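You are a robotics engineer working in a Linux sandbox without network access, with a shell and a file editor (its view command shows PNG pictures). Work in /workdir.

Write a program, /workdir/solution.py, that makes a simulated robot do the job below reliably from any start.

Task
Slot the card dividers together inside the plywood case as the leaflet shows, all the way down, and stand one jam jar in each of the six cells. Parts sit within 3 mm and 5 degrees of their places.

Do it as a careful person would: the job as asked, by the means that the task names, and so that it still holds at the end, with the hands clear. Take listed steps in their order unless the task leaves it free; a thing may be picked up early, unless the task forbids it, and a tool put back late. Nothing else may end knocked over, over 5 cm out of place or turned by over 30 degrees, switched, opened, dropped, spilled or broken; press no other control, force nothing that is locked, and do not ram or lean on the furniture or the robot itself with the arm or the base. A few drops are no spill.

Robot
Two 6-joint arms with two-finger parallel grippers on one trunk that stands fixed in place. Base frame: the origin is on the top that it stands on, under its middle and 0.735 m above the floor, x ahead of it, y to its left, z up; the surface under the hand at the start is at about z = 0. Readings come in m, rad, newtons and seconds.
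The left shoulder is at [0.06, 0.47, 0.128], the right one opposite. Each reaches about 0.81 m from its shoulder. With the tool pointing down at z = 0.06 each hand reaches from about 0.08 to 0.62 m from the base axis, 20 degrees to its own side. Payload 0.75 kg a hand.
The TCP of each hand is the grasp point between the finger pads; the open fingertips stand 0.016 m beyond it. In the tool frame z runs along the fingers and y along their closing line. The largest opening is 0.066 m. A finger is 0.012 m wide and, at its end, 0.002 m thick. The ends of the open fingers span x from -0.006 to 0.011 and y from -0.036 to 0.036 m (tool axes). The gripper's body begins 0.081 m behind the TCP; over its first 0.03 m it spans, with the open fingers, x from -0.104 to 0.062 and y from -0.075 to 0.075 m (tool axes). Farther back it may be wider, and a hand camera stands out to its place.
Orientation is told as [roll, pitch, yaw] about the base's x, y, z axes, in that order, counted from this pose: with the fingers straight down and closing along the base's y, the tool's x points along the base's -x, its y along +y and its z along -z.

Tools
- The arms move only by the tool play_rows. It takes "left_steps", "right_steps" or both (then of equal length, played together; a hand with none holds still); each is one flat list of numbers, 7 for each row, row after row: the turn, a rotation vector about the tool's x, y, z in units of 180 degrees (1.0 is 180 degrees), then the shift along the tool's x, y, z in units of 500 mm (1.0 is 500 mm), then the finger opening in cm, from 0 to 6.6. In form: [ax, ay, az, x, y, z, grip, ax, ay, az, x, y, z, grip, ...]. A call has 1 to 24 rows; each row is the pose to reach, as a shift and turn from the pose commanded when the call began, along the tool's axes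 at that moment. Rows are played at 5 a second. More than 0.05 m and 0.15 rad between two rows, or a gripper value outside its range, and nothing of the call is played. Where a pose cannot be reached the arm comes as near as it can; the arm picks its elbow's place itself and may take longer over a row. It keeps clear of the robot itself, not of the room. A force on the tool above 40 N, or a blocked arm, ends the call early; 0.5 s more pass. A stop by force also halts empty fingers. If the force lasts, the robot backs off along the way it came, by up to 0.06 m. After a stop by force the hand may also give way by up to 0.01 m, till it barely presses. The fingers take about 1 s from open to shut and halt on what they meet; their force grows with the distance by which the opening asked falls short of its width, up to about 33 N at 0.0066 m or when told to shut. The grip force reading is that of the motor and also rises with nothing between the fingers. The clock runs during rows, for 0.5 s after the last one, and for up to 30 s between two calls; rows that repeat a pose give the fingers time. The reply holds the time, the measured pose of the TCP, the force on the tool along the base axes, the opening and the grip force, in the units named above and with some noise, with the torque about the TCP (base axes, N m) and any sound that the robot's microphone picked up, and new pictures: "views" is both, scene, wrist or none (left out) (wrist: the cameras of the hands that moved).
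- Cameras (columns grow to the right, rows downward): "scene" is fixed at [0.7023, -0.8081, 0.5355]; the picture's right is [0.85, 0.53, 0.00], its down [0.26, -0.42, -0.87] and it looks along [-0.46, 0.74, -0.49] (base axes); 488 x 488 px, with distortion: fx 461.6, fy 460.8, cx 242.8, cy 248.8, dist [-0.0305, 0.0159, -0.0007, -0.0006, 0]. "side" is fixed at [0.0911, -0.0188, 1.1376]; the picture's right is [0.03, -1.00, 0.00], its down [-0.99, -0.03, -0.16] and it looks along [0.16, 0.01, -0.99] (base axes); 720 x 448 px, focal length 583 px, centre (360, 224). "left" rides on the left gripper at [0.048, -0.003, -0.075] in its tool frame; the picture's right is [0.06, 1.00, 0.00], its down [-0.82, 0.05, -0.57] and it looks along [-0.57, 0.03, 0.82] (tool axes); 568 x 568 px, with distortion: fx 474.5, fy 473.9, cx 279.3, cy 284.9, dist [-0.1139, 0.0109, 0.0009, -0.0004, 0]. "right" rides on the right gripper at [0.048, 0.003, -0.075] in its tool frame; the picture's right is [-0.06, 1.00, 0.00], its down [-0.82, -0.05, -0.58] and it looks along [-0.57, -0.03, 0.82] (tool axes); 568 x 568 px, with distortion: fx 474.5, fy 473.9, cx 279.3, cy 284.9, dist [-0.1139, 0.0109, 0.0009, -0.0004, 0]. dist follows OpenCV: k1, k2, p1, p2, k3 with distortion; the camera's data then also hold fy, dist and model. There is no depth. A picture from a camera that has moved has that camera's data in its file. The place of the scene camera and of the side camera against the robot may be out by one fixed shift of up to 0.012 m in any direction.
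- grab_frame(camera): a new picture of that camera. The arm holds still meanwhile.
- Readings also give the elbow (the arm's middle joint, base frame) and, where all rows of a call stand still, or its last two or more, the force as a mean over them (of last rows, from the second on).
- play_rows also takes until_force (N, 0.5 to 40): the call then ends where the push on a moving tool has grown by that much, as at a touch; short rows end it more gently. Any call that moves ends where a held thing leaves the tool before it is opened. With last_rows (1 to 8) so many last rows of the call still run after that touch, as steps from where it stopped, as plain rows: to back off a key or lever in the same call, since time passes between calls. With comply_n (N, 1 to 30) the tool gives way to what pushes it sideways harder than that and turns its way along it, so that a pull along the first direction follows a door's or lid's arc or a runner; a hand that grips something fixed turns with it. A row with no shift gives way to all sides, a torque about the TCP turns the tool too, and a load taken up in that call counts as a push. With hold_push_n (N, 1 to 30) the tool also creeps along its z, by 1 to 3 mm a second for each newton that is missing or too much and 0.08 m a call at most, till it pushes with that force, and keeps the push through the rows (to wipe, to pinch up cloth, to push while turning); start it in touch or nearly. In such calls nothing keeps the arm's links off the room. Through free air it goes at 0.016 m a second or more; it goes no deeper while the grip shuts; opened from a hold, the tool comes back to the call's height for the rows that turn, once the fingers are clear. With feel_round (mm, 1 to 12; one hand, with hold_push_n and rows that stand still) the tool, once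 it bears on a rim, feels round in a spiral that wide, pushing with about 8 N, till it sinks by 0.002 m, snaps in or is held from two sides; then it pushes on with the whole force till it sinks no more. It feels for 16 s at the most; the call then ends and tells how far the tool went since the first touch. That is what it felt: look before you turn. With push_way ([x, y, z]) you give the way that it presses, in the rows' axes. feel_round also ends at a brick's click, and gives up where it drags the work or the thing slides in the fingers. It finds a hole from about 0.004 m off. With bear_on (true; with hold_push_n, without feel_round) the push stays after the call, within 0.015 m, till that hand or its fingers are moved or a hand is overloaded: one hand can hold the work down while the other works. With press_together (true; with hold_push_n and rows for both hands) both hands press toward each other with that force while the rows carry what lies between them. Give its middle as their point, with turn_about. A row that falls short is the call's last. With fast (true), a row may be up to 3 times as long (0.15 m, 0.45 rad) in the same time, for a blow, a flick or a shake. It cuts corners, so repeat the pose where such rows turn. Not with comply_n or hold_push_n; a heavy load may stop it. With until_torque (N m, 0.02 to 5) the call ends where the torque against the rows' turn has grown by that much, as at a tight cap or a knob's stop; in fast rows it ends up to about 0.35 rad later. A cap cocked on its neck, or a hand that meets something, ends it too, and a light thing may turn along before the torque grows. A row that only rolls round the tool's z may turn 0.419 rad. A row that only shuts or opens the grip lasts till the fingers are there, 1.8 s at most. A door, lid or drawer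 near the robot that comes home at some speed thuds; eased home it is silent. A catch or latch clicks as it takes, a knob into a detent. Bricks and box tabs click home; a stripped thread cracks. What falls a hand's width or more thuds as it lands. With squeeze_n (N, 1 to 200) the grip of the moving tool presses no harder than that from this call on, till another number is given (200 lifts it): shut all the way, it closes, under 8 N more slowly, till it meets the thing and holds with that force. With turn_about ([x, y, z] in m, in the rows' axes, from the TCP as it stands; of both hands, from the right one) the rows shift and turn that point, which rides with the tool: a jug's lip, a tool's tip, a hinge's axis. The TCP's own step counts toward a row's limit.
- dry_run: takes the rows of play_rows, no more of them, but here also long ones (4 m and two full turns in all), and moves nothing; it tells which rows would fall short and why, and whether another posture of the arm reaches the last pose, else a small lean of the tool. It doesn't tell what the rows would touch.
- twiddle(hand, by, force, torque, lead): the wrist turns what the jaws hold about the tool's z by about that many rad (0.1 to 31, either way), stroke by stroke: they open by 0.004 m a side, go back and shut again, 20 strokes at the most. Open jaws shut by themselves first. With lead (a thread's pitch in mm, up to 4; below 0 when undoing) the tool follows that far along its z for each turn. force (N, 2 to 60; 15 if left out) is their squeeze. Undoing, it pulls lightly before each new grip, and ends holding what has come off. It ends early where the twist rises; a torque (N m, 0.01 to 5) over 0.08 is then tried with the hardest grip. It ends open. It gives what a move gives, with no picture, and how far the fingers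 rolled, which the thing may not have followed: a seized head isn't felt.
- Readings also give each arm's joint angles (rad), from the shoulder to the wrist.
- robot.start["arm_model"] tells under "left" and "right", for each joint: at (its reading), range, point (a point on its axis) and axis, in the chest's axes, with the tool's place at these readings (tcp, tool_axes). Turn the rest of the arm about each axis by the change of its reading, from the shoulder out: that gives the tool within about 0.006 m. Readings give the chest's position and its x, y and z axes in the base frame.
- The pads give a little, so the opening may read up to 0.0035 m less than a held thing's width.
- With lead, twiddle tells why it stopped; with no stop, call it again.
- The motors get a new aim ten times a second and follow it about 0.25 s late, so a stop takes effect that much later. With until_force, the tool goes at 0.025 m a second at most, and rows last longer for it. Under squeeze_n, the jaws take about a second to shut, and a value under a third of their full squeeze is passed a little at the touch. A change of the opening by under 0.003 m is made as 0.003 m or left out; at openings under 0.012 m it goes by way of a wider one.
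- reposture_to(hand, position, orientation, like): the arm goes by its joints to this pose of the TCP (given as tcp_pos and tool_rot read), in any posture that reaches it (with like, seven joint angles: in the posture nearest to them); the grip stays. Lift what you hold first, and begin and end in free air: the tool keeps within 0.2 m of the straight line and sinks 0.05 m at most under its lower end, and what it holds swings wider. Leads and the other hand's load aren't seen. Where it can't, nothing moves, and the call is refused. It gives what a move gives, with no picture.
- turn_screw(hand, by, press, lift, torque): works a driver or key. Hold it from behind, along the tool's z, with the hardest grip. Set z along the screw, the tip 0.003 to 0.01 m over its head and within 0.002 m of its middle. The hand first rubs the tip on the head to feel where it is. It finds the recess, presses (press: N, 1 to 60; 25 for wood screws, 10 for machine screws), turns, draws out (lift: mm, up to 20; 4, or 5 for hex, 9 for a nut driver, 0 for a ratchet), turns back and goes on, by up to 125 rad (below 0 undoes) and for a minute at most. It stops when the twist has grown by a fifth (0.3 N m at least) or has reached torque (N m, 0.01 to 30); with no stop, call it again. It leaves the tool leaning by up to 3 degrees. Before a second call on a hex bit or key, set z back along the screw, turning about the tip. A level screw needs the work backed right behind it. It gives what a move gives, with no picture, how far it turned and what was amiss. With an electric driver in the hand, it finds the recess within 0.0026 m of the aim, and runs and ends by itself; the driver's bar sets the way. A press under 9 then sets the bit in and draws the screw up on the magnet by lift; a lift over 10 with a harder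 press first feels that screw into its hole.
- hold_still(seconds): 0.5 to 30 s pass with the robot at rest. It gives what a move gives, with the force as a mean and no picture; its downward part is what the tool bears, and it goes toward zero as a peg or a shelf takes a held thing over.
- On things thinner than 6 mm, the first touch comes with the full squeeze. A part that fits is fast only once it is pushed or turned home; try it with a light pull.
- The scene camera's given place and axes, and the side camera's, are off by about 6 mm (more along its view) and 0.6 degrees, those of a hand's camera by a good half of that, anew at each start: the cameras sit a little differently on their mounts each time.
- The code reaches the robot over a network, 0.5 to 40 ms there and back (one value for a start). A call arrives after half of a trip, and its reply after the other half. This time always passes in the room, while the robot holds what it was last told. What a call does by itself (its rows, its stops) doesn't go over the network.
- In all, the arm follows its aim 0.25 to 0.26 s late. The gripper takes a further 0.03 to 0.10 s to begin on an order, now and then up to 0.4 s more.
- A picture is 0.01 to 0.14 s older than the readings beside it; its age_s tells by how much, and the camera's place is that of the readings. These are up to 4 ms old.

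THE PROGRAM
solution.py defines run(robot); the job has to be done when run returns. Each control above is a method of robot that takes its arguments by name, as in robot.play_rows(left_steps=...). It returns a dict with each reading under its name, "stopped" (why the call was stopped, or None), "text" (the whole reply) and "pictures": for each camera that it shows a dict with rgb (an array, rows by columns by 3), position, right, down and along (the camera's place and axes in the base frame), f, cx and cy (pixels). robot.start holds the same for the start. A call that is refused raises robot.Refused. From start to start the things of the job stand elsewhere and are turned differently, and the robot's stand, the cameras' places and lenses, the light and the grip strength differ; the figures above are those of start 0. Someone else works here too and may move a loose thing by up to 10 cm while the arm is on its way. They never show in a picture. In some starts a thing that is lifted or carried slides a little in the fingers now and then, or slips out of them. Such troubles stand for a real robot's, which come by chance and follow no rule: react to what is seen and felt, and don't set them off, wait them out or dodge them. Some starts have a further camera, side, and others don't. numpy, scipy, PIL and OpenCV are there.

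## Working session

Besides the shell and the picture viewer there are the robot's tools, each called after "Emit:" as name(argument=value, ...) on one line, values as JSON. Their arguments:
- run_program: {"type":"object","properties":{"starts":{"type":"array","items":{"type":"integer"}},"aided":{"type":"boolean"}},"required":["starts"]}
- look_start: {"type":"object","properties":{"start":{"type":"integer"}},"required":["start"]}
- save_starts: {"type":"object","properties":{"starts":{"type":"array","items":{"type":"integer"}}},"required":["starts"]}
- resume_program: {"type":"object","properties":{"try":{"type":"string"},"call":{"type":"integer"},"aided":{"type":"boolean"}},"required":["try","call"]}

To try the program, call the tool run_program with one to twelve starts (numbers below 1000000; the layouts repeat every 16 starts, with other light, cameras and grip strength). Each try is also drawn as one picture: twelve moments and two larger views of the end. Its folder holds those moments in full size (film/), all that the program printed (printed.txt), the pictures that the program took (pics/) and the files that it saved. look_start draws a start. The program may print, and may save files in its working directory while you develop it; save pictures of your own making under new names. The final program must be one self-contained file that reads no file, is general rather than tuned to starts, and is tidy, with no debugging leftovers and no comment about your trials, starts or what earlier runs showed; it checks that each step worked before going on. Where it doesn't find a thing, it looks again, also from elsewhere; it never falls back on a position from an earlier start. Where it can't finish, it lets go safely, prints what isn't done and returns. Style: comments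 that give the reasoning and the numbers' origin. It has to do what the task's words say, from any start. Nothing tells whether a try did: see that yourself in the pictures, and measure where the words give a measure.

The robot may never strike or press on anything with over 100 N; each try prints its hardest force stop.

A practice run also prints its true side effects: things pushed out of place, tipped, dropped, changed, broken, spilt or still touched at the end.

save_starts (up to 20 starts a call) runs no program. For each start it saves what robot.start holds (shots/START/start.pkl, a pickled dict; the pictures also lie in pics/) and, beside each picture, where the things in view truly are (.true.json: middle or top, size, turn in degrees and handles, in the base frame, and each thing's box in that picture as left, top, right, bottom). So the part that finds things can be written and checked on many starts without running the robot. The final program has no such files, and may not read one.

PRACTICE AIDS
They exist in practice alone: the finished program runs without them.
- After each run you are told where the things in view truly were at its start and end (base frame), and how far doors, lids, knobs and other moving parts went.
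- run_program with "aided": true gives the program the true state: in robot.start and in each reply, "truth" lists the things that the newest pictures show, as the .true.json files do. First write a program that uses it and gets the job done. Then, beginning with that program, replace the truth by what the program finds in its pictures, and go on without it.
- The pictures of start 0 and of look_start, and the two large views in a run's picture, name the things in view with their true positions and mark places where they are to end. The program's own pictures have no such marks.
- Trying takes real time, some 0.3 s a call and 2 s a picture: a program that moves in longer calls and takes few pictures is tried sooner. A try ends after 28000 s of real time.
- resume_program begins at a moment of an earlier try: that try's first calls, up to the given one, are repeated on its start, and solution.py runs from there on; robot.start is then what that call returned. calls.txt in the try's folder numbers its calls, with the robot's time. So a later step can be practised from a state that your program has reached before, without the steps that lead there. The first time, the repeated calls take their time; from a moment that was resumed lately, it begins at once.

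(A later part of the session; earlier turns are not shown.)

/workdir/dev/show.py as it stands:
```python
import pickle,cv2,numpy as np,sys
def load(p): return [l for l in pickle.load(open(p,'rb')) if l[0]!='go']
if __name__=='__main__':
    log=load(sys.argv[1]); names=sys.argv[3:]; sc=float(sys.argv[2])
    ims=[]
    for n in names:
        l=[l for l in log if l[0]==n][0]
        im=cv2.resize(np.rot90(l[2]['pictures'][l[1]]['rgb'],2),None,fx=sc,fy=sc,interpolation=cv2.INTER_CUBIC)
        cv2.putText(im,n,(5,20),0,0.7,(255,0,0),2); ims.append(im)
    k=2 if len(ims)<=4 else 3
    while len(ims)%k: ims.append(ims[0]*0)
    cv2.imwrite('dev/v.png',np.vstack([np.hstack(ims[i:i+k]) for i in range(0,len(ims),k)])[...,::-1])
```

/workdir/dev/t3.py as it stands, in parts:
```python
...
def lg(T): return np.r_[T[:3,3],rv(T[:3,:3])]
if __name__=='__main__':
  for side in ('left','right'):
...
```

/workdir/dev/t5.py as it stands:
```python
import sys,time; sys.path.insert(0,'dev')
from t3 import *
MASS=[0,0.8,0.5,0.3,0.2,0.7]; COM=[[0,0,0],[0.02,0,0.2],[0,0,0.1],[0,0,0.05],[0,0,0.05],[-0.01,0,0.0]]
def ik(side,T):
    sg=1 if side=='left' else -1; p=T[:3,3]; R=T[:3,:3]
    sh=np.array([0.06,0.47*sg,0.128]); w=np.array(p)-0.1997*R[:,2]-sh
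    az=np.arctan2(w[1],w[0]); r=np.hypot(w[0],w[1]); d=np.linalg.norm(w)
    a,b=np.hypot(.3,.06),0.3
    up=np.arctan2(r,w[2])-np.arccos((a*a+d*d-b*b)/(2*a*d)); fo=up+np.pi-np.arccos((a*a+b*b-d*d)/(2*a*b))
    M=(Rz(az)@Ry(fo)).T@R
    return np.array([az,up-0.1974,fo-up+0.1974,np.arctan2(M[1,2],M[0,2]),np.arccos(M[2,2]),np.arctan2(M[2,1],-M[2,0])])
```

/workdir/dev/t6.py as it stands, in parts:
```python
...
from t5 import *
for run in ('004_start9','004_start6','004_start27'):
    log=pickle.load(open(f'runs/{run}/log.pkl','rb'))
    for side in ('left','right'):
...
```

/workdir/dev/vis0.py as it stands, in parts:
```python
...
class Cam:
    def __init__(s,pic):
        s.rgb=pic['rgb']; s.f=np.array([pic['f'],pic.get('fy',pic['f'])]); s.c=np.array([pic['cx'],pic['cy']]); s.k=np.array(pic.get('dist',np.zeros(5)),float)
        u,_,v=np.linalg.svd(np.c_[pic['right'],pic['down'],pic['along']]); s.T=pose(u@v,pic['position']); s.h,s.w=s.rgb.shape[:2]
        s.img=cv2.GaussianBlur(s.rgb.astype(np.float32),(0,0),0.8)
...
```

Emit:
run_program(starts=[9])

```text
start 9: the program ran to its end; ended at 62 s after 32 calls; force stops 0; side effects: none; picture: runs/005_start9/film.png
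truly, at the start (base frame, m): plywood jar case middle [0.258, -0.036, 0.05], turned 10.0 degrees; long divider middle [0.319, 0.222, 0.041], turned -26.0 degrees; long divider middle [0.304, 0.19, 0.041], turned -26.0 degrees; long divider middle [0.288, 0.157, 0.041], turned -26.0 degrees; cross divider middle [0.374, 0.44, 0.041], turned 24.0 degrees; cross divider middle [0.388, 0.407, 0.041], turned 24.0 degrees; cross divider middle [0.402, 0.374, 0.041], turned 24.0 degrees; cross divider middle [0.417, 0.341, 0.041], turned 24.0 degrees; plum jam jar middle [0.251, -0.221, 0.044], turned -71.0 degrees; plum jam jar middle [0.428, -0.41, 0.044], turned 80.0 degrees; plum jam jar middle [0.367, -0.268, 0.044], turned 27.0 degrees; plum jam jar middle [0.177, -0.339, 0.044], turned -152.0 degrees; plum jam jar middle [0.472, -0.08, 0.044], turned 177.0 degrees; plum jam jar middle [0.316, -0.374, 0.044], turned 134.0 degrees; narrow divider stand middle [0.304, 0.19, 0.012], turned -116.0 degrees; wide divider stand middle [0.395, 0.391, 0.012], turned -66.0 degrees
truly, at the end (base frame, m): plywood jar case middle [0.258, -0.036, 0.05], turned 10.0 degrees; long divider middle [0.319, 0.222, 0.041], turned -26.0 degrees; long divider middle [0.304, 0.19, 0.041], turned -26.0 degrees; long divider middle [0.288, 0.157, 0.041], turned -26.0 degrees; cross divider middle [0.374, 0.44, 0.041], turned 24.0 degrees; cross divider middle [0.388, 0.407, 0.041], turned 24.0 degrees; cross divider middle [0.402, 0.374, 0.041], turned 24.0 degrees; cross divider middle [0.417, 0.341, 0.041], turned 24.0 degrees; plum jam jar middle [0.251, -0.221, 0.044], turned -71.0 degrees; plum jam jar middle [0.428, -0.41, 0.044], turned 80.0 degrees; plum jam jar middle [0.367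, -0.268, 0.044], turned 27.0 degrees; plum jam jar middle [0.177, -0.339, 0.044], turned -152.0 degrees; plum jam jar middle [0.472, -0.08, 0.044], turned 177.0 degrees; plum jam jar middle [0.316, -0.374, 0.044], turned 134.0 degrees; narrow divider stand middle [0.304, 0.19, 0.012], turned -116.0 degrees; leaflet middle [0.672, -0.07, 0.133], turned -78.0 degrees
] F [-4.2, 5.8, -0.8] t 9.1
hold cmd [0. 0. 0. 0. 0. 0.] meas [-2.9 -5.3  2.8  2.3 -1.4 -0.7] F [-2.6, 5.0, -0.4] t 13.6
hold cmd [0. 0. 0. 0. 0. 0.] meas [-3.1 -3.   0.3  2.3 -1.2 -0.9] F [-0.9, 1.9, 0.1] t 22.1
hold cmd [0. 0. 0. 0. 0. 0.] meas [-2.8 -0.1 -1.1  0.6 -1.5 -0.7] F [-1.6, 2.3, 0.1] t 38.6
step cmd [4. 4. 4. 4. 4. 4.] meas [-2.1 -0.2 -1.   4.5  0.7  1.2] F [-0.4, 0.8, 0.8] t 39.3
step cmd [8. 8. 8. 8. 8. 8.] meas [ 3.7  7.4  3.9  6.7 11.8  4.2] F [-5.5, 8.6, -2.3] t 40.0
step cmd [12. 12. 12. 12. 12. 12.] meas [ 8.   7.1  6.  10.1 11.3  8.8] F [0.4, -1.5, 1.9] t 40.8
step cmd [16. 16. 16. 16. 16. 16.] meas [14.2 12.1 12.2 13.9 18.2 17.3] F [-4.6, 6.1, -1.2] t 41.6
step cmd [20. 20. 20. 20. 20. 20.] meas [18.5 13.9 16.  18.6 19.1 22. ] F [0.3, -1.7, 1.7] t 42.3
step cmd [24. 24. 24. 24. 24. 24.] meas [21.5 19.4 21.9 22.5 25.6 25.4] F [-6.3, 7.0, -1.8] t 43.0
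step cmd [28. 28. 28. 28. 28. 28.] meas [24.2 21.2 20.8 26.3 27.2 24.3] F [-0.3, -0.1, 2.6] t 43.7
step cmd [24. 24. 24. 24. 24. 24.] meas [24.5 21.6 21.4 25.2 28.1 24.7] F [-5.7, 8.2, -2.9] t 44.4
step cmd [20. 20. 20. 20. 20. 20.] meas [24.2 21.2 21.3 20.7 25.7 23.1] F [-1.8, 4.4, -1.7] t 45.1
step cmd [16. 16. 16. 16. 16. 16.] meas [18.2 21.7 11.3 21.  23.9 15.9] F [-4.6, 6.0, -3.0] t 45.9
step cmd [12. 12. 12. 12. 12. 12.] meas [14.9 23.2 10.  17.  10.8 11.1] F [6.4, -9.0, 2.7] t 46.6
step cmd [8. 8. 8. 8. 8. 8.] meas [10.9 22.1 10.7 11.9  7.3  9.8] F [3.5, -4.5, 0.7] t 47.3
step cmd [4. 4. 4. 4. 4. 4.] meas [ 7.1 21.7  2.3  9.1  8.2  5.8] F [-1.0, 2.2, -4.5] t 48.0
step cmd [0. 0. 0. 0. 0. 0.] meas [ 0.5 20.4 -0.8  3.7  6.6 -1.2] F [3.4, -4.2, -1.1] t 48.9
step cmd [-4. -4. -4. -4. -4. -4.] meas [-0.8 18.3 -1.1  0.8 -1.  -2.7] F [3.3, -5.7, -0.4] t 49.6
step cmd [-8. -8. -8. -8. -8. -8.] meas [-5.1 16.  -8.8 -3.2 -2.9 -7.3] F [1.4, -1.1, -3.6] t 50.4
step cmd [0. 0. 0. 0. 0. 0.] meas [-4.1 17.6  1.1 -0.1 -2.  -6.1] F [6.8, -12.4, 2.6] t 51.1
hold cmd [0. 0. 0. 0. 0. 0.] meas [-3.3 15.5  3.8 -1.2 -4.4 -5.3] F [6.5, -11.2, 2.1] t 52.6
hold cmd [0. 0. 0. 0. 0. 0.] meas [-3.2 15.8  2.6 -1.2 -3.5 -5.2] F [6.0, -9.9, 1.9] t 55.1
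hold cmd [0. 0. 0. 0. 0. 0.] meas [-3.4 12.5  5.9  0.5 -4.5 -5.3] F [5.1, -8.7, 1.3] t 59.6
same cmd [0. 0. 0. 0. 0. 0.] meas [-3.3 12.1  5.8  0.5 -4.1 -5.2] F [4.4, -7.4, 0.3] t 60.3
same cmd [0. 0. 0. 0. 0. 0.] meas [-3.3 12.1  5.5  0.5 -3.7 -5.2] F [4.6, -7.4, 2.1] t 61.0
same cmd [0. 0. 0. 0. 0. 0.] meas [-2.8 11.3  6.6 -0.  -4.8 -4.7] F [5.3, -6.3, 1.2] t 61.7
```

```bash
cd /workdir; head -14 runs/005_start9/printed.txt
```

```text
arr cmd [0. 0. 0. 0. 0. 0.] meas [-3.  -9.7  8.4  2.2  4.6 -0.9] F [-5.6, 8.4, -2.8] t 3.1
hold cmd [0. 0. 0. 0. 0. 0.] meas [-3.3 -6.4  4.7  2.8  2.3 -1.1] F [-4.4, 8.2, -3.3] t 4.1
hold cmd [0. 0. 0. 0. 0. 0.] meas [-2.8 -7.3  6.2  1.7  0.1 -0.7] F [-4.7, 8.0, -2.1] t 5.1
hold cmd [0. 0. 0. 0. 0. 0.] meas [-2.8 -6.3  4.1  1.7  1.1 -0.7] F [-3.6, 7.0, -2.7] t 6.6
hold cmd [0. 0. 0. 0. 0. 0.] meas [-2.9 -5.3  2.8  1.7  1.4 -0.8] F [-4.2, 5.8, -0.8] t 9.1
hold cmd [0. 0. 0. 0. 0. 0.] meas [-2.9 -5.3  2.8  2.3 -1.4 -0.7] F [-2.6, 5.0, -0.4] t 13.6
hold cmd [0. 0. 0. 0. 0. 0.] meas [-3.1 -3.   0.3  2.3 -1.2 -0.9] F [-0.9, 1.9, 0.1] t 22.1
hold cmd [0. 0. 0. 0. 0. 0.] meas [-2.8 -0.1 -1.1  0.6 -1.5 -0.7] F [-1.6, 2.3, 0.1] t 38.6
step cmd [4. 4. 4. 4. 4. 4.] meas [-2.1 -0.2 -1.   4.5  0.7  1.2] F [-0.4, 0.8, 0.8] t 39.3
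step cmd [8. 8. 8. 8. 8. 8.] meas [ 3.7  7.4  3.9  6.7 11.8  4.2] F [-5.5, 8.6, -2.3] t 40.0
step cmd [12. 12. 12. 12. 12. 12.] meas [ 8.   7.1  6.  10.1 11.3  8.8] F [0.4, -1.5, 1.9] t 40.8
step cmd [16. 16. 16. 16. 16. 16.] meas [14.2 12.1 12.2 13.9 18.2 17.3] F [-4.6, 6.1, -1.2] t 41.6
step cmd [20. 20. 20. 20. 20. 20.] meas [18.5 13.9 16.  18.6 19.1 22. ] F [0.3, -1.7, 1.7] t 42.3
step cmd [24. 24. 24. 24. 24. 24.] meas [21.5 19.4 21.9 22.5 25.6 25.4] F [-6.3, 7.0, -1.8] t 43.0
```

```bash
cd /workdir
python3 - <<'E'
import sys; sys.path.insert(0,'dev')
from show import *
log=load('runs/003_start3/log.pkl'); ims=[]
for n in ['case_al3','g5','g3','g1.5']:
    l=[l for l in log if l[0]==n][0]; print(n,l[3]['left_grip_width'])
    im=(255*(np.rot90(l[2]['pictures']['left']['rgb'],2)/255.)**0.55).astype(np.uint8)[:420].copy()
    for x in range(0,568,50): cv2.line(im,(x,0),(x,6),(255,0,0)); 
    ims.append(im)
cv2.imwrite('dev/v.png',np.vstack([np.hstack(ims[:2]),np.hstack(ims[2:])])[...,::-1])
E
```

```text
case_al3 0.0659
g5 0.0499
g3 0.0301
g1.5 0.015
```

View /workdir/dev/v.png

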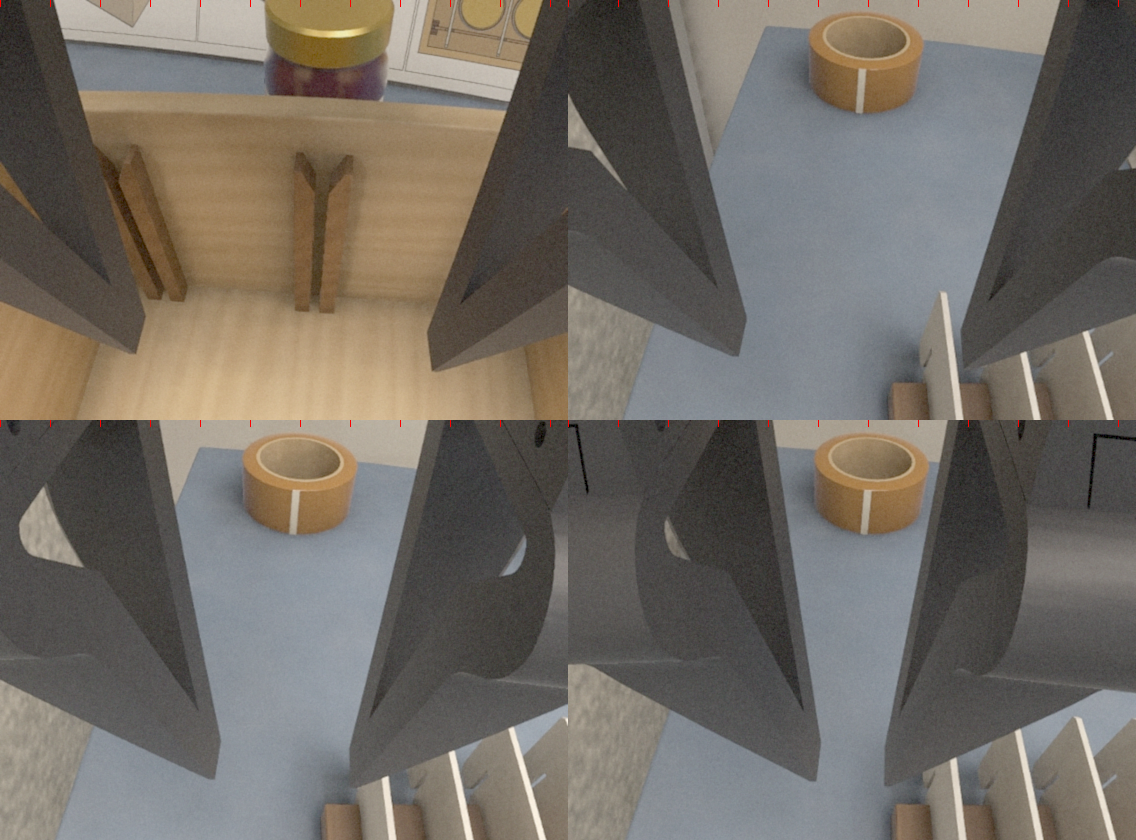

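```bash
cd /workdir; mkdir -p src; cat > src/p0_head.py <<'E'
"""Slot the card dividers together in the plywood case and stand a jam jar in each cell.

The leaflet's order: three long dividers, slots up, into the guides on the case's end walls;
four cross dividers, slots down, across them; then the six jars.

The lead-ins leave about 4 mm for error, while the arms' readings are off by degrees. So the
program fits edge models of the things to the hand cameras' pictures, and one Kalman filter
estimates the things' places together with each arm's joint offsets and camera seat.
Lengths are in m and angles in rad throughout.
"""
import itertools

import cv2
import numpy as np
from scipy.spatial import ConvexHull
from scipy.spatial.transform import Rotation


class Trouble(Exception):
    """A step did not work out."""


# ---------------------------------------------------------------- poses (4 x 4 matrices)

X, Y, Z = np.eye(3)
FINGERS_DOWN = np.diag([-1.0, 1.0, -1.0])    # the tool's axes at roll = pitch = yaw = 0


def pose(R=np.eye(3), p=(0, 0, 0)):
    T = np.eye(4)
    T[:3, :3], T[:3, 3] = R, p
    return T


def inv(T):
    return pose(T[:3, :3].T, -T[:3, :3].T @ T[:3, 3])


def turn(vector):
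    return cv2.Rodrigues(np.asarray(vector, float))[0]


def carry(T, points):
    return points @ T[:3, :3].T + T[:3, 3]


def upright(x, y, yaw=0.0, z=0.0):
    return pose(turn(yaw * Z), (x, y, z))


def raised(T, dz):
    return pose(p=dz * Z) @ T


def heading(T):
    return np.arctan2(T[1, 0], T[0, 0])


def wrap(angle):
    return (angle + np.pi) % (2 * np.pi) - np.pi


def step(v):
    """The pose for a six-vector of shift and turn."""
    return pose(turn(v[3:]), v[:3])


def unstep(T):
    return np.r_[T[:3, 3], Rotation.from_matrix(T[:3, :3]).as_rotvec()]


def adjoint(T):
    """Takes a small shift and turn from the axes of T to those that T is given in."""
    R = T[:3, :3]
    return np.block([[R, np.cross(T[:3, 3], R.T).T], [np.zeros((3, 3)), R]])


def tool_axes(yaw, lean=0.0, roll=0.0):
    """The robot's roll, pitch, yaw. A positive lean points the fingers away from the camera."""
    return turn(yaw * Z) @ turn(-lean * Y) @ turn(roll * X) @ FINGERS_DOWN


E
cat > src/p1_shapes.py <<'E'
# ---------------------------------------------------------------- what the things look like

# Sizes as measured in close-up pictures. Each thing's origin is the middle of its underside.
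CASE_X, CASE_Y, RIM = 0.124, 0.093, 0.099    # half length, half width, height
PLY = 0.009                                  # walls and floor
PITCH = 0.062                                # of guides, slots and cells
GUIDE_TOP = 0.085
CARD_H, CARD_T = 0.066, 0.003
RACK_PITCH, RACK_FLOOR, RACK_TOP = 0.036, 0.008, 0.024
JAR_R, LID_R, JAR_H, LID_H = 0.027, 0.0255, 0.088, 0.014

# Colours of lit top faces. Only their ratios count, so a camera's colour cast drops out.
TABLE, WOOD, GUIDE, RACK = (90, 105, 128), (215, 168, 112), (125, 80, 48), (90, 58, 42)
BROWN, WHITE, GOLD, JAM = (170, 122, 80), (210, 200, 185), (190, 145, 40), (70, 30, 50)


class Shape:
    """A rigid thing made of convex pieces and upright drums, each of one colour."""

    def __init__(self):
        self.pieces, self.drums, self.edges, self.corners = [], [], [], []

    def hull(self, points, colour=(0, 0, 0)):
        planes = ConvexHull(points).equations
        planes = planes[np.unique(planes.round(6) + 0.0, axis=0, return_index=True)[1]]
        self.pieces.append((planes, colour))
        self.corners.append(np.asarray(points, float))

    def prism(self, outline, axis, ends, colour, edged=True):
        points = np.array([np.insert(np.array(outline, float), axis, e, axis=1) for e in ends])
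        self.hull(points.reshape(-1, 3), colour)
        if edged:
            for a, b in zip(points.transpose(1, 0, 2), np.roll(points, 1, 1).transpose(1, 0, 2)):
                self.edges += [(a[0], b[0]), (a[1], b[1]), (a[0], a[1])]

    def box(self, xs, ys, zs, colour, edged=True):
        outline = [(xs[0], ys[0]), (xs[1], ys[0]), (xs[1], ys[1]), (xs[0], ys[1])]
        self.prism(outline, 2, zs, colour, edged)

    def drum(self, radius, low, high, colour, rings, sides=True):
        """rings: the heights at which its round edges show sharply."""
        self.drums.append((radius, low, high, colour, sides))
        self.corners.append(np.array(list(itertools.product((-radius, radius), (-radius, radius), (low, high)))))
        for z, a in itertools.product(rings, np.arange(24) * np.pi / 12):
            out, along = turn(a * Z).T[:2] * radius
            self.edges.append((out + z * Z - 0.13 * along, out + z * Z + 0.13 * along))

    def finish(self):
        points = np.concatenate(self.corners)
        self.low, self.high = points.min(0), points.max(0)
        self.edges = np.array(self.edges).reshape(-1, 2, 3)
        if self.pieces:
            most = max(len(p) for p, _ in self.pieces)
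            self.planes = np.array([np.resize(p, (most, 4)) for p, _ in self.pieces])
            self.colours = np.array([c for _, c in self.pieces], float)
        return self

    def outline(self, eye):
        """Its edges, with the drums' flanks as they are seen from the eye."""
        flanks = []
        for radius, low, high, _, sides in self.drums:
            if sides and np.hypot(*eye[:2]) > 1.2 * radius:
                for sign in (-1, 1):
                    a = np.arctan2(eye[1], eye[0]) + sign * np.arccos(radius / np.hypot(*eye[:2]))
                    flanks.append([(radius * np.cos(a), radius * np.sin(a), z) for z in (low, high)])
        return np.concatenate([self.edges, np.reshape(flanks, (-1, 2, 3))])

    def hit(self, eye, rays):
        """For each ray: where it meets the thing (inf if not), and the normal and colour there."""
        reach, normal, colour = np.full(len(rays), np.inf), np.zeros(rays.shape), np.zeros(rays.shape)
        rays = np.where(np.abs(rays) < 1e-12, 1e-12, rays)
        a, b = (self.low - eye) / rays, (self.high - eye) / rays
        near = np.flatnonzero(np.maximum(np.minimum(a, b).max(1), 0) < np.maximum(a, b).min(1))
        rays, every = rays[near], np.arange(len(near))

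        def keep(t, n, c):
            first = t < reach[near]
            reach[near[first]], normal[near[first]] = t[first], n[first]
            colour[near[first]] = np.broadcast_to(c, n.shape)[first]

        if self.pieces and len(near):
            normals = self.planes[..., :3]
            slope = (rays @ normals.reshape(-1, 3).T).reshape(len(rays), *normals.shape[:2])
            t = -(self.planes[..., 3] + normals @ eye + 1e-5) / np.where(slope == 0, 1e-12, slope)
            entries = np.where(slope < 0, t, -np.inf)
            entry = entries.max(2)
            entry[(entry > np.where(slope >= 0, t, np.inf).min(2)) | (entry < 0)] = np.inf
            piece = entry.argmin(1)
            keep(entry[every, piece], normals[piece, entries[every, piece].argmax(1)], self.colours[piece])
        for radius, low, high, paint, _ in self.drums:
            square, mid = (rays[:, :2] ** 2).sum(1), -rays[:, :2] @ eye[:2]
            root = mid ** 2 - square * (eye[:2] @ eye[:2] - (radius - 5e-5) ** 2)
            half = np.sqrt(np.maximum(root, 0))
            ends = np.sort((np.array([low, high]) - eye[2]) / rays[:, 2:], axis=1)
            flank = (mid - half) / square
            t = np.maximum(flank, ends[:, 0])
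            n = np.where((flank > ends[:, 0])[:, None], (eye + t[:, None] * rays) * (1, 1, 0) / radius, Z)
            keep(np.where((root > 0) & (t > 0) & (t < np.minimum((mid + half) / square, ends[:, 1])), t, np.inf),
                 n, paint)
        return reach, normal, colour


def case_shape(L=CASE_X, W=CASE_Y, H=RIM, t=PLY, fl=PLY, pitch=PITCH, slot=0.0023, rib=0.0082, mouth=0.0063, deep=0.008, top=GUIDE_TOP, throat=0.0745, foot=0.0):
    shape = Shape()
    shape.box((-L, L), (-W, W), (foot, fl), WOOD)
    for s in (-1, 1):
        shape.box((-L, L), (s * (W - t), s * W), (foot, H), WOOD)
        shape.box((s * (L - t), s * L), (t - W, W - t), (foot, H), WOOD)
        for y, side in itertools.product((-pitch, 0, pitch), (-1, 1)):
            outline = [(slot, fl), (rib, fl), (rib, top), (mouth, top), (slot, throat)]
            shape.prism([(y + side * a, z) for a, z in outline], 0, (s * (L - t - deep), s * (L - t)), GUIDE)
        for y in (-pitch, 0, pitch):    # the wall between two ribs lies in their shade
            shape.box((s * (L - t - 1e-4), s * (L - t)), (y - slot, y + slot), (fl, top), GUIDE, False)
    return shape.finish()


def card_shape(L, slots, colour, slots_up, H=CARD_H, t=CARD_T / 2, pitch=PITCH, slot=0.002, mouth=0.005, md=0.007, depth=0.033, cx=0.003, cz=0.003, bx=0.003, bz=0.003):
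    shape, root = Shape(), H - depth
    xs = (np.arange(slots) - (slots - 1) / 2) * pitch
    rising = [[(-L, root), (-L, H - cz), (cx - L, H)]] + [[(x + slot, root), (x + slot, H - md), (x + mouth, H)] for x in xs]
    teeth = [a + [(-x, z) for x, z in b[::-1]] for a, b in zip(rising, rising[::-1])]
    spine = [(bx - L, 0), (L - bx, 0), (L, bz), (L, root), (-L, root), (-L, bz)]
    for outline in teeth + [spine]:
        shape.prism([(x, z if slots_up else H - z) for x, z in outline], 1, (-t, t), colour)
    return shape.finish()


def rack_shape(L, cards, end=0.022, slot=0.002, fl=RACK_FLOOR, top=RACK_TOP, pitch=RACK_PITCH):
    shape, ys = Shape(), (np.arange(cards) - (cards - 1) / 2) * pitch
    shape.box((-L, L), (ys[0] - end, ys[-1] + end), (0, fl), RACK)
    for a, b in zip([ys[0] - end, *(ys + slot)], [*(ys - slot), ys[-1] + end]):
        shape.box((-L, L), (a, b), (fl, top), RACK)
    return shape.finish()


def jar_shape(r=JAR_R, lid=LID_R, H=JAR_H, lh=LID_H, foot=0.002, neck=0.066):
    shape = Shape()
    shape.drum(r, foot, neck, JAM, [foot])
    shape.drum(lid - 0.002, neck, H - lh, JAM, [], False)
    shape.drum(lid, H - lh, H, GOLD, [H - lh, H])
    return shape.finish()


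def block(xs, ys, zs):
    return np.array(list(itertools.product(xs, ys, zs)), float)


def hand_parts(opening):
    """The hand as corners of convex parts in the tool's axes. A finger is 2 mm thick at its
    tip and flares out by 35 degrees; the body's spans are those of the robot's data sheet."""
    finger = np.r_[block((-0.006, 0.006), (0, 0.002), (0.016,)), block((-0.033, 0.008), (0.006, 0.03), (-0.044,)),
                   [(0.006, 0.031, -0.024)]]
    bracket = block((-0.033, 0.008), (0.012, 0.062), (-0.024, -0.08))
    parts = [(part + opening / 2 * Y) * (1, side, 1) for part in (finger, bracket) for side in (-1, 1)]
    return parts + [block((-0.04, 0.025), (-0.075, 0.075), (-0.078, -0.115)),      # rail
                    block((-0.112, -0.04), (-0.024, 0.024), (-0.083, -0.14)),      # housing in front
                    block((-0.04, 0.04), (-0.035, 0.035), (-0.115, -0.23))]        # wrist


E
cat > src/p2_vision.py <<'E'
# ---------------------------------------------------------------- matching shapes to pictures

class View:
    """One picture of a hand camera. Points are in the camera's axes (right, down, along)."""

    def __init__(self, picture, arm):
        self.arm, self.rgb = arm, picture["rgb"]
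        self.f = np.array([picture["f"], picture.get("fy", picture["f"])])
        self.centre = np.array([picture["cx"], picture["cy"]])
        self.dist = np.array(picture.get("dist", np.zeros(5)), float)
        self.image = cv2.GaussianBlur(self.rgb.astype(np.float32), (0, 0), 0.8)    # evens the grain
        self.size = np.array(self.rgb.shape[1::-1])
        self.free = np.ones(self.rgb.shape[:2], bool)

    def pixels(self, points):
        depth = np.maximum(points[..., 2], 1e-3)
        x, y = points[..., 0] / depth, points[..., 1] / depth
        k1, k2, p1, p2 = self.dist[:4]
        rr = np.minimum(x * x + y * y, 2.0)    # the polynomial holds no farther out
        g = 1 + rr * (k1 + rr * k2)
        return self.centre + self.f * np.stack([x * g + 2 * p1 * x * y + p2 * (rr + 2 * x * x),
                                                y * g + p1 * (rr + 2 * y * y) + 2 * p2 * x * y], -1)

    def rays(self, pixels):
        rays = np.ones(pixels.shape[:-1] + (3,))
        rays[..., :2] = (pixels - self.centre) / self.f
        for _ in range(5):
            rays[..., :2] += (pixels - self.pixels(rays)) / self.f
        return rays

    def colours(self, pixels, image=None):
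        grid = pixels.astype(np.float32)
        return cv2.remap(self.image if image is None else image, grid[..., 0], grid[..., 1],
                         cv2.INTER_LINEAR, borderMode=cv2.BORDER_REPLICATE)

    def shows(self, pixels):
        inside = ((pixels > 4) & (pixels < self.size - 5)).all(-1)
        u, v = np.moveaxis((pixels * inside[..., None]).astype(int), -1, 0)
        return inside & self.free[v, u]

    def blank_out(self, hands, margin):
        """Marks what the hands hide; hands are (shape, pose in the camera's axes)."""
        grid = np.stack(np.meshgrid(*[np.arange(3.5, n, 8) for n in self.size]), -1)
        rays = self.rays(grid).reshape(-1, 3)
        hidden = np.any([np.isfinite(shape.hit(inv(T)[:3, 3], rays @ T[:3, :3])[0]) for shape, T in hands], 0)
        hidden = cv2.resize(hidden.reshape(grid.shape[:2]).astype(np.uint8), None, fx=8, fy=8,
                            interpolation=cv2.INTER_NEAREST)
        hidden = cv2.resize(hidden, tuple(map(int, self.size)), interpolation=cv2.INTER_NEAREST)
        self.free = cv2.distanceTransform(1 - hidden, cv2.DIST_L2, 3) > margin

    def slopes(self, points, normals):
        """Pixels moved along the normals for a small shift and turn of the points."""
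        shift = np.stack([((self.pixels(points + 1e-6 * e) - self.pixels(points)) * normals).sum(1)
                          for e in (X, Y, Z)], 1) * 1e6
        return np.c_[shift, np.cross(points, shift)]


def cast(scene, camera, rays):
    """Depth and expected colour along a camera's rays. The light comes mainly from above:
    upright faces show a little over half as bright as level ones."""
    eye, rays = camera[:3, 3], rays @ camera[:3, :3].T
    depth = eye[2] / np.maximum(-rays[:, 2], 1e-3)
    colour = np.tile(np.array(TABLE, float), (len(rays), 1))
    for shape, T in scene:
        R = T[:3, :3]
        reach, normal, paint = shape.hit((eye - T[:3, 3]) @ R, rays @ R)
        first = reach < depth
        depth[first] = reach[first]
        colour[first] = paint[first] * (0.58 + 0.42 * np.maximum(normal[first] @ R[2], 0))[:, None]
    return depth, colour


class Marks:
    """Points on the edges that some shapes should show in a picture, 7 pixels apart.

    parts: (shape, pose) in the axes of what is tracked; seen: these axes in the camera's;
    camera and scene, in the base frame, tell what hides an edge and what lies behind it.
    """

    def __init__(self, view, parts, seen, camera, scene):
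        self.view = view
        edges = np.concatenate([carry(seen @ T, shape.outline(inv(seen @ T)[:3, 3])) for shape, T in parts])
        start, along = edges[:, 0], edges[:, 1] - edges[:, 0]
        middle = start + along / 2
        length = np.linalg.norm(np.cross(along, middle), axis=1) / np.maximum((middle ** 2).sum(1), 0.005)
        count = np.clip(np.rint(length * view.f[0] / 7).astype(int), 1, 90) * (length * view.f[0] > 4)
        edge = np.repeat(np.arange(len(edges)), count)
        part = (np.arange(len(edge)) - (np.cumsum(count) - count)[edge] + 0.5) / count[edge]
        points = start[edge] + along[edge] * part[:, None]
        keep = np.flatnonzero((points[:, 2] > 0.03) & view.shows(view.pixels(points)))
        keep = keep[(1 - cast(scene, camera, points[keep])[0]) * points[keep, 2] < 0.0004]
        at = view.pixels(points[keep])
        tangent = view.pixels(points[keep] + 1e-3 * along[edge[keep]]) - at
        normal = tangent[:, ::-1] * (-1, 1) / (np.linalg.norm(tangent, axis=1, keepdims=True) + 1e-12)
        ahead, behind = (cast(scene, camera, view.rays(at + s * 1.5 * normal))[1] for s in (1, -1))
        contrast = np.log(ahead / behind)
        strength = np.linalg.norm(contrast, axis=1)
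        clear = strength > 0.4    # fainter edges change their sign with the light
        self.edge, self.part = edge[keep[clear]], part[keep[clear]]
        self.points = carry(inv(seen), points[keep[clear]])
        self.normals, self.contrast = normal[clear], contrast[clear] / strength[clear, None]

    def __len__(self):
        return len(self.points)

    def profiles(self, seen, reach):
        """How much the colour changes the expected way, at half-pixel steps across each edge."""
        offsets = np.arange(-2 * int(reach) - 3, 2 * int(reach) + 4) / 2
        at = self.view.pixels(carry(seen, self.points))
        line = at[:, None] + offsets[:, None] * self.normals[:, None]
        tangent = (self.normals[:, ::-1] * (1, -1))[:, None]
        colour = sum(self.view.colours(line + k * tangent) for k in (-1.5, 0, 1.5)) / 3
        change, level = colour[:, 4:] - colour[:, :-4], cv2.blur(colour, (9, 1))[:, 2:-2] + 12
        # The edge lies where the plain change peaks; its strength is the change over the brightness.
        plain = (change / level.mean(1, keepdims=True) * self.contrast[:, None]).sum(2)
        strength = (change / level * self.contrast[:, None]).sum(2) * self.view.shows(line[:, 2:-2])
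        return at, offsets[2:-2], plain, strength

    def match(self, seen, reach):
        """Pairs each point with the likeliest edge within reach pixels."""
        at, offsets, plain, strength = self.profiles(seen, reach)
        before, here, after = plain[:, :-2], plain[:, 1:-1], plain[:, 2:]
        peak = (here >= before) & (here > after) & (strength[:, 1:-1] > 0.07)    # above the wood's grain
        merit = peak * np.sqrt(np.abs(strength[:, 1:-1])) * np.exp(-0.7 * (offsets[1:-1] / reach) ** 2)
        best = np.arange(len(at)), merit.argmax(1)
        fine = 0.25 * (before - after)[best] / np.minimum((before - 2 * here + after)[best], -1e-9)
        self.found = merit[best] > 0
        self.targets = at + (self.found * (offsets[1:-1][best[1]] + fine))[:, None] * self.normals

    def misses(self, seen):
        return ((self.targets - self.view.pixels(carry(seen, self.points))) * self.normals).sum(1)

    def noise(self, seen):
        """Half a pixel, and a quarter of a millimetre for rounded edges."""
        return np.hypot(0.5, 0.00025 * self.view.f[0] / carry(seen, self.points)[:, 2])

    def weigh(self, seen, slack=1.5):
        # Neighbours on an edge share their error, so ten of them count as one measurement.
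        noise = self.noise(seen)
        self.weights = self.found / noise ** 2 / 10 / (1 + (self.misses(seen) / noise / slack) ** 2)

    def normal_equations(self, seen):
        slopes = self.view.slopes(carry(seen, self.points), self.normals)
        return slopes.T @ (slopes * self.weights[:, None]), slopes.T @ (self.weights * self.misses(seen))

    def agreeing(self, seen):
        return self.found & (np.abs(self.misses(seen)) < 2 * self.noise(seen))


def align(marks_at, seen, spread):
    """Moves a thing's pose in the camera's axes till its edges lie on the picture's.

    spread is the covariance of the first guess. Random trials within it, drawn ever closer
    round the best ones, keep the fit from settling on a neighbouring, parallel edge.
    Returns the pose and its marks, or None if too little of the thing is in view.
    """
    marks, guess, rng = marks_at(seen), seen, np.random.default_rng(0)
    if len(marks) < 12:
        return None
    stiffness = np.linalg.inv(spread)
    slopes = marks.view.slopes(carry(seen, marks.points), marks.normals)
    searched = np.linalg.inv(stiffness + slopes.T @ slopes / len(marks) / 6.0 ** 2)    # 6 pixels at most
    blur = np.sqrt(np.mean((slopes @ searched * slopes).sum(1)))
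    if blur > 1:
        _, offsets, _, strength = marks.profiles(seen, min(4 * blur + 3, 36))
        strength, mean = np.clip(strength, -0.1, 0.25).astype(np.float32), np.zeros(6)
        for shrink in (1.3, 0.7, 0.4, 0.2, 0.1):
            trials = mean + shrink * rng.standard_normal((600, 6)) @ np.linalg.cholesky(searched).T
            trials[0] = mean
            soft = cv2.GaussianBlur(strength, (0, 1), max(0.6 * shrink * blur, 1))
            column = np.clip(np.rint(2 * (trials @ slopes.T - offsets[0])).astype(int), 0, len(offsets) - 1)
            score = soft[np.arange(len(marks)), column].sum(1) - 0.1 * (trials @ stiffness * trials).sum(1)
            mean = trials[score.argmax()]
        seen = step(mean) @ seen
    for reach in ((6, 4, 3) if blur > 3 else (4, 3)):
        if blur > 1 or reach == 3:
            marks = marks_at(seen)
            if len(marks) < 12:
                return None
        marks.match(seen, reach)
        for _ in range(3):
            marks.weigh(seen, reach / 2)
            information, pull = marks.normal_equations(seen)
            away = unstep(seen @ inv(guess))
            seen = step(np.linalg.solve(information + stiffness, pull - stiffness @ away)) @ seen
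    return seen, marks


def candidates(view, camera, parts, middle, radius, yaws, count, blur):
    """Likely (x, y, yaw) of an upright thing within radius of middle, the best first.

    The picture is laid flat at the height of the thing's top, where its top faces show in their
    true size, and brighter in red than the blue table and the shaded faces round them.
    """
    cell = 0.002
    top = max(carry(T, shape.high)[2] for shape, T in parts)
    half = int(max(np.hypot(*carry(T, np.array([s.low, s.high]))[:, :2].T).max() for s, T in parts) / cell) + 8
    ticks = np.arange(-half - int(radius / cell), half + int(radius / cell) + 1) * cell
    xs, ys = np.meshgrid(middle[0] + ticks, middle[1] + ticks)
    points = carry(inv(camera), np.stack([xs, ys, np.full(xs.shape, top)], -1))
    at = view.pixels(points)
    shown = cv2.erode((view.shows(at) & (points[..., 2] > 0.03)).astype(np.uint8), np.ones((3, 3), np.uint8))

    def gradient(image):
        image = cv2.GaussianBlur(image, (0, 0), 0.7)
        return np.stack([cv2.Sobel(image, cv2.CV_32F, 1, 0), cv2.Sobel(image, cv2.CV_32F, 0, 1)], -1) / 8

    red = gradient(view.colours(at, np.log(cv2.GaussianBlur(view.image[..., 0], (0, 0), 1.0) + 12)))
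    red *= (shown / np.hypot(np.linalg.norm(red, axis=2), 0.08))[..., None]    # strong edges count alike
    red = cv2.GaussianBlur(red, (0, 0), blur / cell)
    grid = np.stack(np.meshgrid(*[np.arange(-half, half + 1) * cell] * 2), -1).reshape(-1, 2)
    rays, eye = np.c_[grid, np.full(len(grid), -10.0)], np.array([0, 0, top + 10.0])
    face = np.any([shape.hit(carry(inv(T), eye), rays @ T[:3, :3])[0] < 1.0001 for shape, T in parts], 0)
    face = face.reshape(2 * half + 1, -1).astype(np.float32)
    best = which = None
    for yaw in yaws:
        turned = cv2.warpAffine(face, cv2.getRotationMatrix2D((half, half), -np.degrees(yaw), 1), face.shape)
        score = cv2.matchTemplate(red, gradient(turned), cv2.TM_CCORR)
        which = np.full(score.shape, yaw) if best is None else np.where(score > best, yaw, which)
        best = score if best is None else np.maximum(score, best)
    rows, columns = np.nonzero((best == cv2.dilate(best, np.ones((9, 9), np.uint8))) & (best > 0.25 * best.max()))
    order = np.argsort(-best[rows, columns])[:count]
    return [(xs[0, c + half], ys[r + half, 0], which[r, c]) for r, c in zip(rows[order], columns[order])]


E
cat > src/p3_world.py <<'E'
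# ---------------------------------------------------------------- the estimate of where all is

class Belief:
    """Kalman filter over the errors of all poses and calibrations. Each owner has a block of it,
    a pose() or more, and nudge() to take up a correction."""

    def __init__(self):
        self.covariance, self.blocks = np.zeros((0, 0)), {}

    def reset(self, owner, sigmas):
        if owner not in self.blocks:
            self.blocks[owner] = slice(len(self.covariance), len(self.covariance) + len(sigmas))
            self.covariance = np.pad(self.covariance, (0, len(sigmas)))
        self.fade(self.blocks[owner], 0, sigmas)

    def fade(self, block, kept, sigmas):
        self.covariance[block] *= kept
        self.covariance[:, block] *= kept
        self.covariance[block, block] += np.diag(np.square(sigmas))

    def loosen(self, owner, sigmas):
        self.fade(self.blocks[owner], 1, sigmas)

    def effects(self, owner, columns):
        """6 x n matrix: how the state's errors shift and turn something, in the base frame."""
        matrix = np.zeros((6, len(self.covariance)))
        matrix[:, self.blocks[owner]] = columns
        return matrix

    def relative(self, view, thing):
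        """The thing's pose in the camera's axes, and how the state's errors move it there."""
        back = inv(view.arm.camera())
        return back @ thing.pose(), adjoint(back) @ (thing.effects() - view.arm.effects(camera=True))

    def spread(self, view, thing):
        effects = self.relative(view, thing)[1]
        return effects @ self.covariance @ effects.T + 1e-12 * np.eye(6)

    def surprise(self, view, thing, seen, marks):
        """Squared Mahalanobis distance of a fitted pose from the expected one."""
        away = unstep(seen @ inv(self.relative(view, thing)[0]))
        information = marks.normal_equations(seen)[0]
        return away @ information @ np.linalg.solve(np.eye(6) + self.spread(view, thing) @ information, away)

    def fuse(self, view, thing, marks):
        total = np.zeros(len(self.covariance))
        for _ in range(3):    # iterated, since the first corrections are far from linear
            seen, effects = self.relative(view, thing)
            information, pull = marks.normal_equations(seen)
            shared = self.covariance @ effects.T
            gain = shared @ np.linalg.inv(np.eye(6) + information @ effects @ shared)
            change = gain @ (pull + information @ effects @ total) - total
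            for owner, block in self.blocks.items():
                owner.nudge(change[block])
            total += change
        self.covariance -= gain @ information @ shared.T
        self.covariance = (self.covariance + self.covariance.T) / 2


def sigmas(shift, turns):
    return np.r_[np.broadcast_to(shift, 3), np.broadcast_to(turns, 3)]


def on_table(shift, yaw):
    return sigmas((shift, shift, 0.0002), (0.0005, 0.0005, yaw))


class Thing:
    """A thing of the job. It rides on its holder: the table (None), another thing, or an arm."""

    def __init__(self, belief, name, shape):
        self.belief, self.name, self.shape = belief, name, shape
        self.holder = self.local = None

    def put(self, holder, local, doubt):
        self.holder, self.local = holder, local
        self.belief.reset(self, doubt)

    def pose(self):
        return self.local if self.holder is None else self.holder.pose() @ self.local

    def effects(self):
        own = self.belief.effects(self, adjoint(self.pose()))
        return own if self.holder is None else own + self.holder.effects()

    def nudge(self, change):
        self.local = self.local @ step(change)


E
cat > src/p4_arm.py <<'E'
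# ---------------------------------------------------------------- the arms

# From robot.start["arm_model"]. The joints here: waist, shoulder, elbow, forearm roll, wrist, roll.
ELBOW, FOREARM, HAND = np.array([0.06, 0.0, 0.3]), 0.3, 0.1997
JOINT_LOW = np.array([-3.05, -1.81, 0.2, -3.05, 0.1, -3.05])    # elbow and wrist stay on one branch
JOINT_HIGH = np.array([3.05, 1.22, 3.1, 3.05, 2.199, 3.05])
STRETCH = 0.598    # of the 0.606 from shoulder to wrist; nearer to straight, the elbow races

# Friction holds a joint short of its command. LAG is command minus reading at rest, the mean
# of both ways of moving (the shoulder sags); BAND is half the difference between these.
LAG = np.array([0.0, -0.007, -0.002, 0.0, -0.001, 0.0])
BAND = np.array([0.0032, 0.012, 0.0055, 0.0035, 0.0035, 0.003])
NEAR = np.array([0.0011, 0.0025, 0.0018, 0.0025, 0.0025, 0.003])    # each about 0.5 mm at the fingers
OPEN = 0.066


class Arm:
    """One arm. Poses are true ones: the readings with the estimated joint offsets added."""

    # State: six joint offsets (the fingers lie 2 to 6 degrees off), the camera's seat (a few mm,
    # more along its view, and 0.3 degrees), and a rest that changes with posture and load.
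    DOUBT = np.r_[0.025, 0.012, 0.012, 0.05, 0.04, 0.04, 0.003, 0.003, 0.007, 0.005, 0.005, 0.005]
    REST = sigmas(0.0004, 0.0015)

    def __init__(self, robot, belief, side):
        self.robot, self.belief, self.side = robot, belief, side
        start = robot.start
        self.shoulder = np.array(start["arm_model"][side]["point"][1]) + start["chest position"]
        self.state, self.other, self.read = np.zeros(18), None, None
        belief.reset(self, np.r_[self.DOUBT, self.REST])
        self.take(start)
        picture = start["pictures"][side]
        axes = Rotation.from_matrix(np.c_[picture["right"], picture["down"], picture["along"]]).as_matrix()
        self.seat = inv(self.read) @ pose(axes, picture["position"])
        self.command, self.lag, self.way = self.joints.copy(), LAG.copy(), np.zeros(6)
        self.grip = self.width

    # -- kinematics

    def frames(self, q):
        """The frames after each joint, and the tool's."""
        T, frames = pose(p=self.shoulder), []
        for axis, angle, link in zip((Z, Y, Y, Z, Y, Z), q, (0 * Z, 0 * Z, ELBOW, 0 * Z, FOREARM * Z, 0 * Z)):
            T = T @ pose(turn(angle * axis), link)
            frames.append(T)
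        return frames + [T @ pose(p=HAND * Z)]

    def solve(self, T):
        """Joints for a pose of the tool, and by how much the wrist is out of reach (if above 0)."""
        wrist = T[:3, 3] - HAND * T[:3, 2] - self.shoulder
        out, waist = np.hypot(*wrist[:2]), np.arctan2(wrist[1], wrist[0])
        excess = np.linalg.norm(wrist) - STRETCH
        if excess > 0:
            out = np.sqrt(max(STRETCH ** 2 - wrist[2] ** 2, 0))
        a, b, d = np.linalg.norm(ELBOW), FOREARM, np.clip(np.hypot(out, wrist[2]), 0.1, STRETCH)
        upper = np.arctan2(out, wrist[2]) - np.arccos((a * a + d * d - b * b) / (2 * a * d))
        fore = upper + np.pi - np.arccos((a * a + b * b - d * d) / (2 * a * b))
        shoulder = upper - np.arctan2(ELBOW[0], ELBOW[2])
        M = turn(-fore * Y) @ turn(-waist * Z) @ T[:3, :3]
        return np.array([waist, shoulder, fore - shoulder, np.arctan2(M[1, 2], M[0, 2]),
                         np.arccos(np.clip(M[2, 2], -1, 1)), np.arctan2(M[2, 1], -M[2, 0])]), excess

    def joints_for(self, T):
        """The readings at which the tool is truly at T."""
        return self.solve(T @ inv(step(self.state[12:])))[0] - self.state[:6]

    def room(self, T):
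        """How far inside the reach the pose lies; below 0 it is out, or a joint is at its end."""
        q, excess = self.solve(T)
        q = q - self.state[:6]
        ends = min((q - JOINT_LOW).min(), (JOINT_HIGH - q).min()) - 0.06
        axis = np.hypot(*(T[:3, 3] - HAND * T[:3, 2] - self.shoulder)[:2]) - 0.13    # the waist's axis
        return min(-excess, 0.2 * ends, axis, 0.2 * (1.5 - abs(q[3])), 0.2 * (q[4] - 0.4))

    # -- its part in the belief

    def pose(self):
        return self.frames(self.joints + self.state[:6])[-1] @ step(self.state[12:])

    def camera(self):
        return self.pose() @ self.seat @ step(self.state[6:12])

    def effects(self, camera=False):
        frames = self.frames(self.joints + self.state[:6])
        axes = [T[:3, k] for T, k in zip(frames, (2, 1, 1, 2, 1, 2))]
        joints = np.array([np.r_[np.cross(T[:3, 3], axis), axis] for T, axis in zip(frames, axes)]).T
        return self.belief.effects(self, np.c_[joints, camera * adjoint(self.camera()), adjoint(frames[-1])])

    def nudge(self, change):
        self.state += change

    def take(self, reply):
        """Takes in a reply's readings."""
        R = Rotation.from_euler("xyz", reply[self.side + "_tool_rot"]).as_matrix() @ FINGERS_DOWN
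        read = pose(R, reply[self.side + "_tcp_pos"])
        if self.read is not None:    # the rest is forgotten over 0.15 m or 0.7 rad
            moved = unstep(inv(self.read) @ read)
            kept = np.exp(-np.linalg.norm(moved[:3]) / 0.15 - np.linalg.norm(moved[3:]) / 0.7)
            block = self.belief.blocks[self]
            self.belief.fade(slice(block.stop - 6, block.stop), kept, self.REST * np.sqrt(1 - kept ** 2))
            self.state[12:] *= kept
        # The pose is told more finely than the joints, so they are refined to fit it.
        q = np.array(reply[self.side + "_joint angles"])[[0, 1, 3, 4, 5, 6]]
        q = q * ((-1, 1, 1, -1, 1, -1) if self.side == "left" else 1)
        fine, excess = self.solve(read)
        self.joints = fine if excess < 0 and np.abs(fine - q).max() < 0.02 else q
        self.read, self.width = read, reply[self.side + "_grip_width"]

    # -- moving

    def play(self, commands):
        """Plays joint commands as rows. False if the robot stopped or fell short of them."""
        rows, last = [], self.command
        for q in commands:    # a row may be 0.05 m and 0.15 rad long
            gap = unstep(inv(self.frames(last)[-1]) @ self.frames(q)[-1])
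            count = int(max(np.linalg.norm(gap[:3]) / 0.04, np.linalg.norm(gap[3:]) / 0.125)) + 1
            rows += list(np.linspace(last, q, count + 1)[1:])
            last = q
        while rows:
            back = inv(self.frames(self.command)[-1])
            # A rotation vector is ambiguous at half a turn, so a call turns by less.
            batch = list(itertools.takewhile(lambda q: np.abs(q - self.command).sum() < 2.9, rows[:24]))
            rows, flat = rows[len(batch):], []
            for q in batch:
                move = unstep(back @ self.frames(q)[-1])
                flat += [*(move[3:] / np.pi), *(move[:3] / 0.5), 100 * min(self.grip, OPEN)]
            reply = self.robot.play_rows(**{self.side + "_steps": [float(v) for v in flat]})
            self.take(reply)
            self.other.take(reply)
            self.command = batch[-1]
            astray = np.linalg.norm(self.frames(self.command)[-1][:3, 3] - self.read[:3, 3]) > 0.06
            if reply["stopped"] or "short" in reply["text"] or astray:
                self.command, self.lag, self.way = self.joints + LAG, LAG.copy(), np.zeros(6)
                return False
        return True

    def follow(self, path, learn=True):
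        """Follows true poses. Each joint is led by its friction's band in the way that it moves."""
        before, commands = self.joints.copy(), []
        lead, way = before.copy(), np.zeros(6)
        for T in path:
            q = self.joints_for(T)
            moves = np.abs(q - lead) > NEAR
            way, lead = np.where(moves, np.sign(q - lead), way), np.where(moves, q, lead)
            commands.append(np.clip(np.where(way == 0, before, q) + self.lag + way * BAND,
                                    JOINT_LOW + 0.02, JOINT_HIGH - 0.02))
        if not self.play(commands + commands[-1:]):
            return False
        if learn:
            # A joint that moved rests at its band's edge; one that stuck lies somewhere inside.
            lag = self.command - self.joints
            moved = (way != 0) & (np.abs(self.joints - before) > 0.001)
            inside = np.clip(self.lag, lag - BAND, lag + BAND) + 0.0015 * way
            self.lag = np.where(moved, self.lag + 0.7 * (lag - way * BAND - self.lag), inside)
        return True

    def line(self, goal, stride=0.012, learn=True):
        """Straight to a pose near by."""
        start = self.pose()
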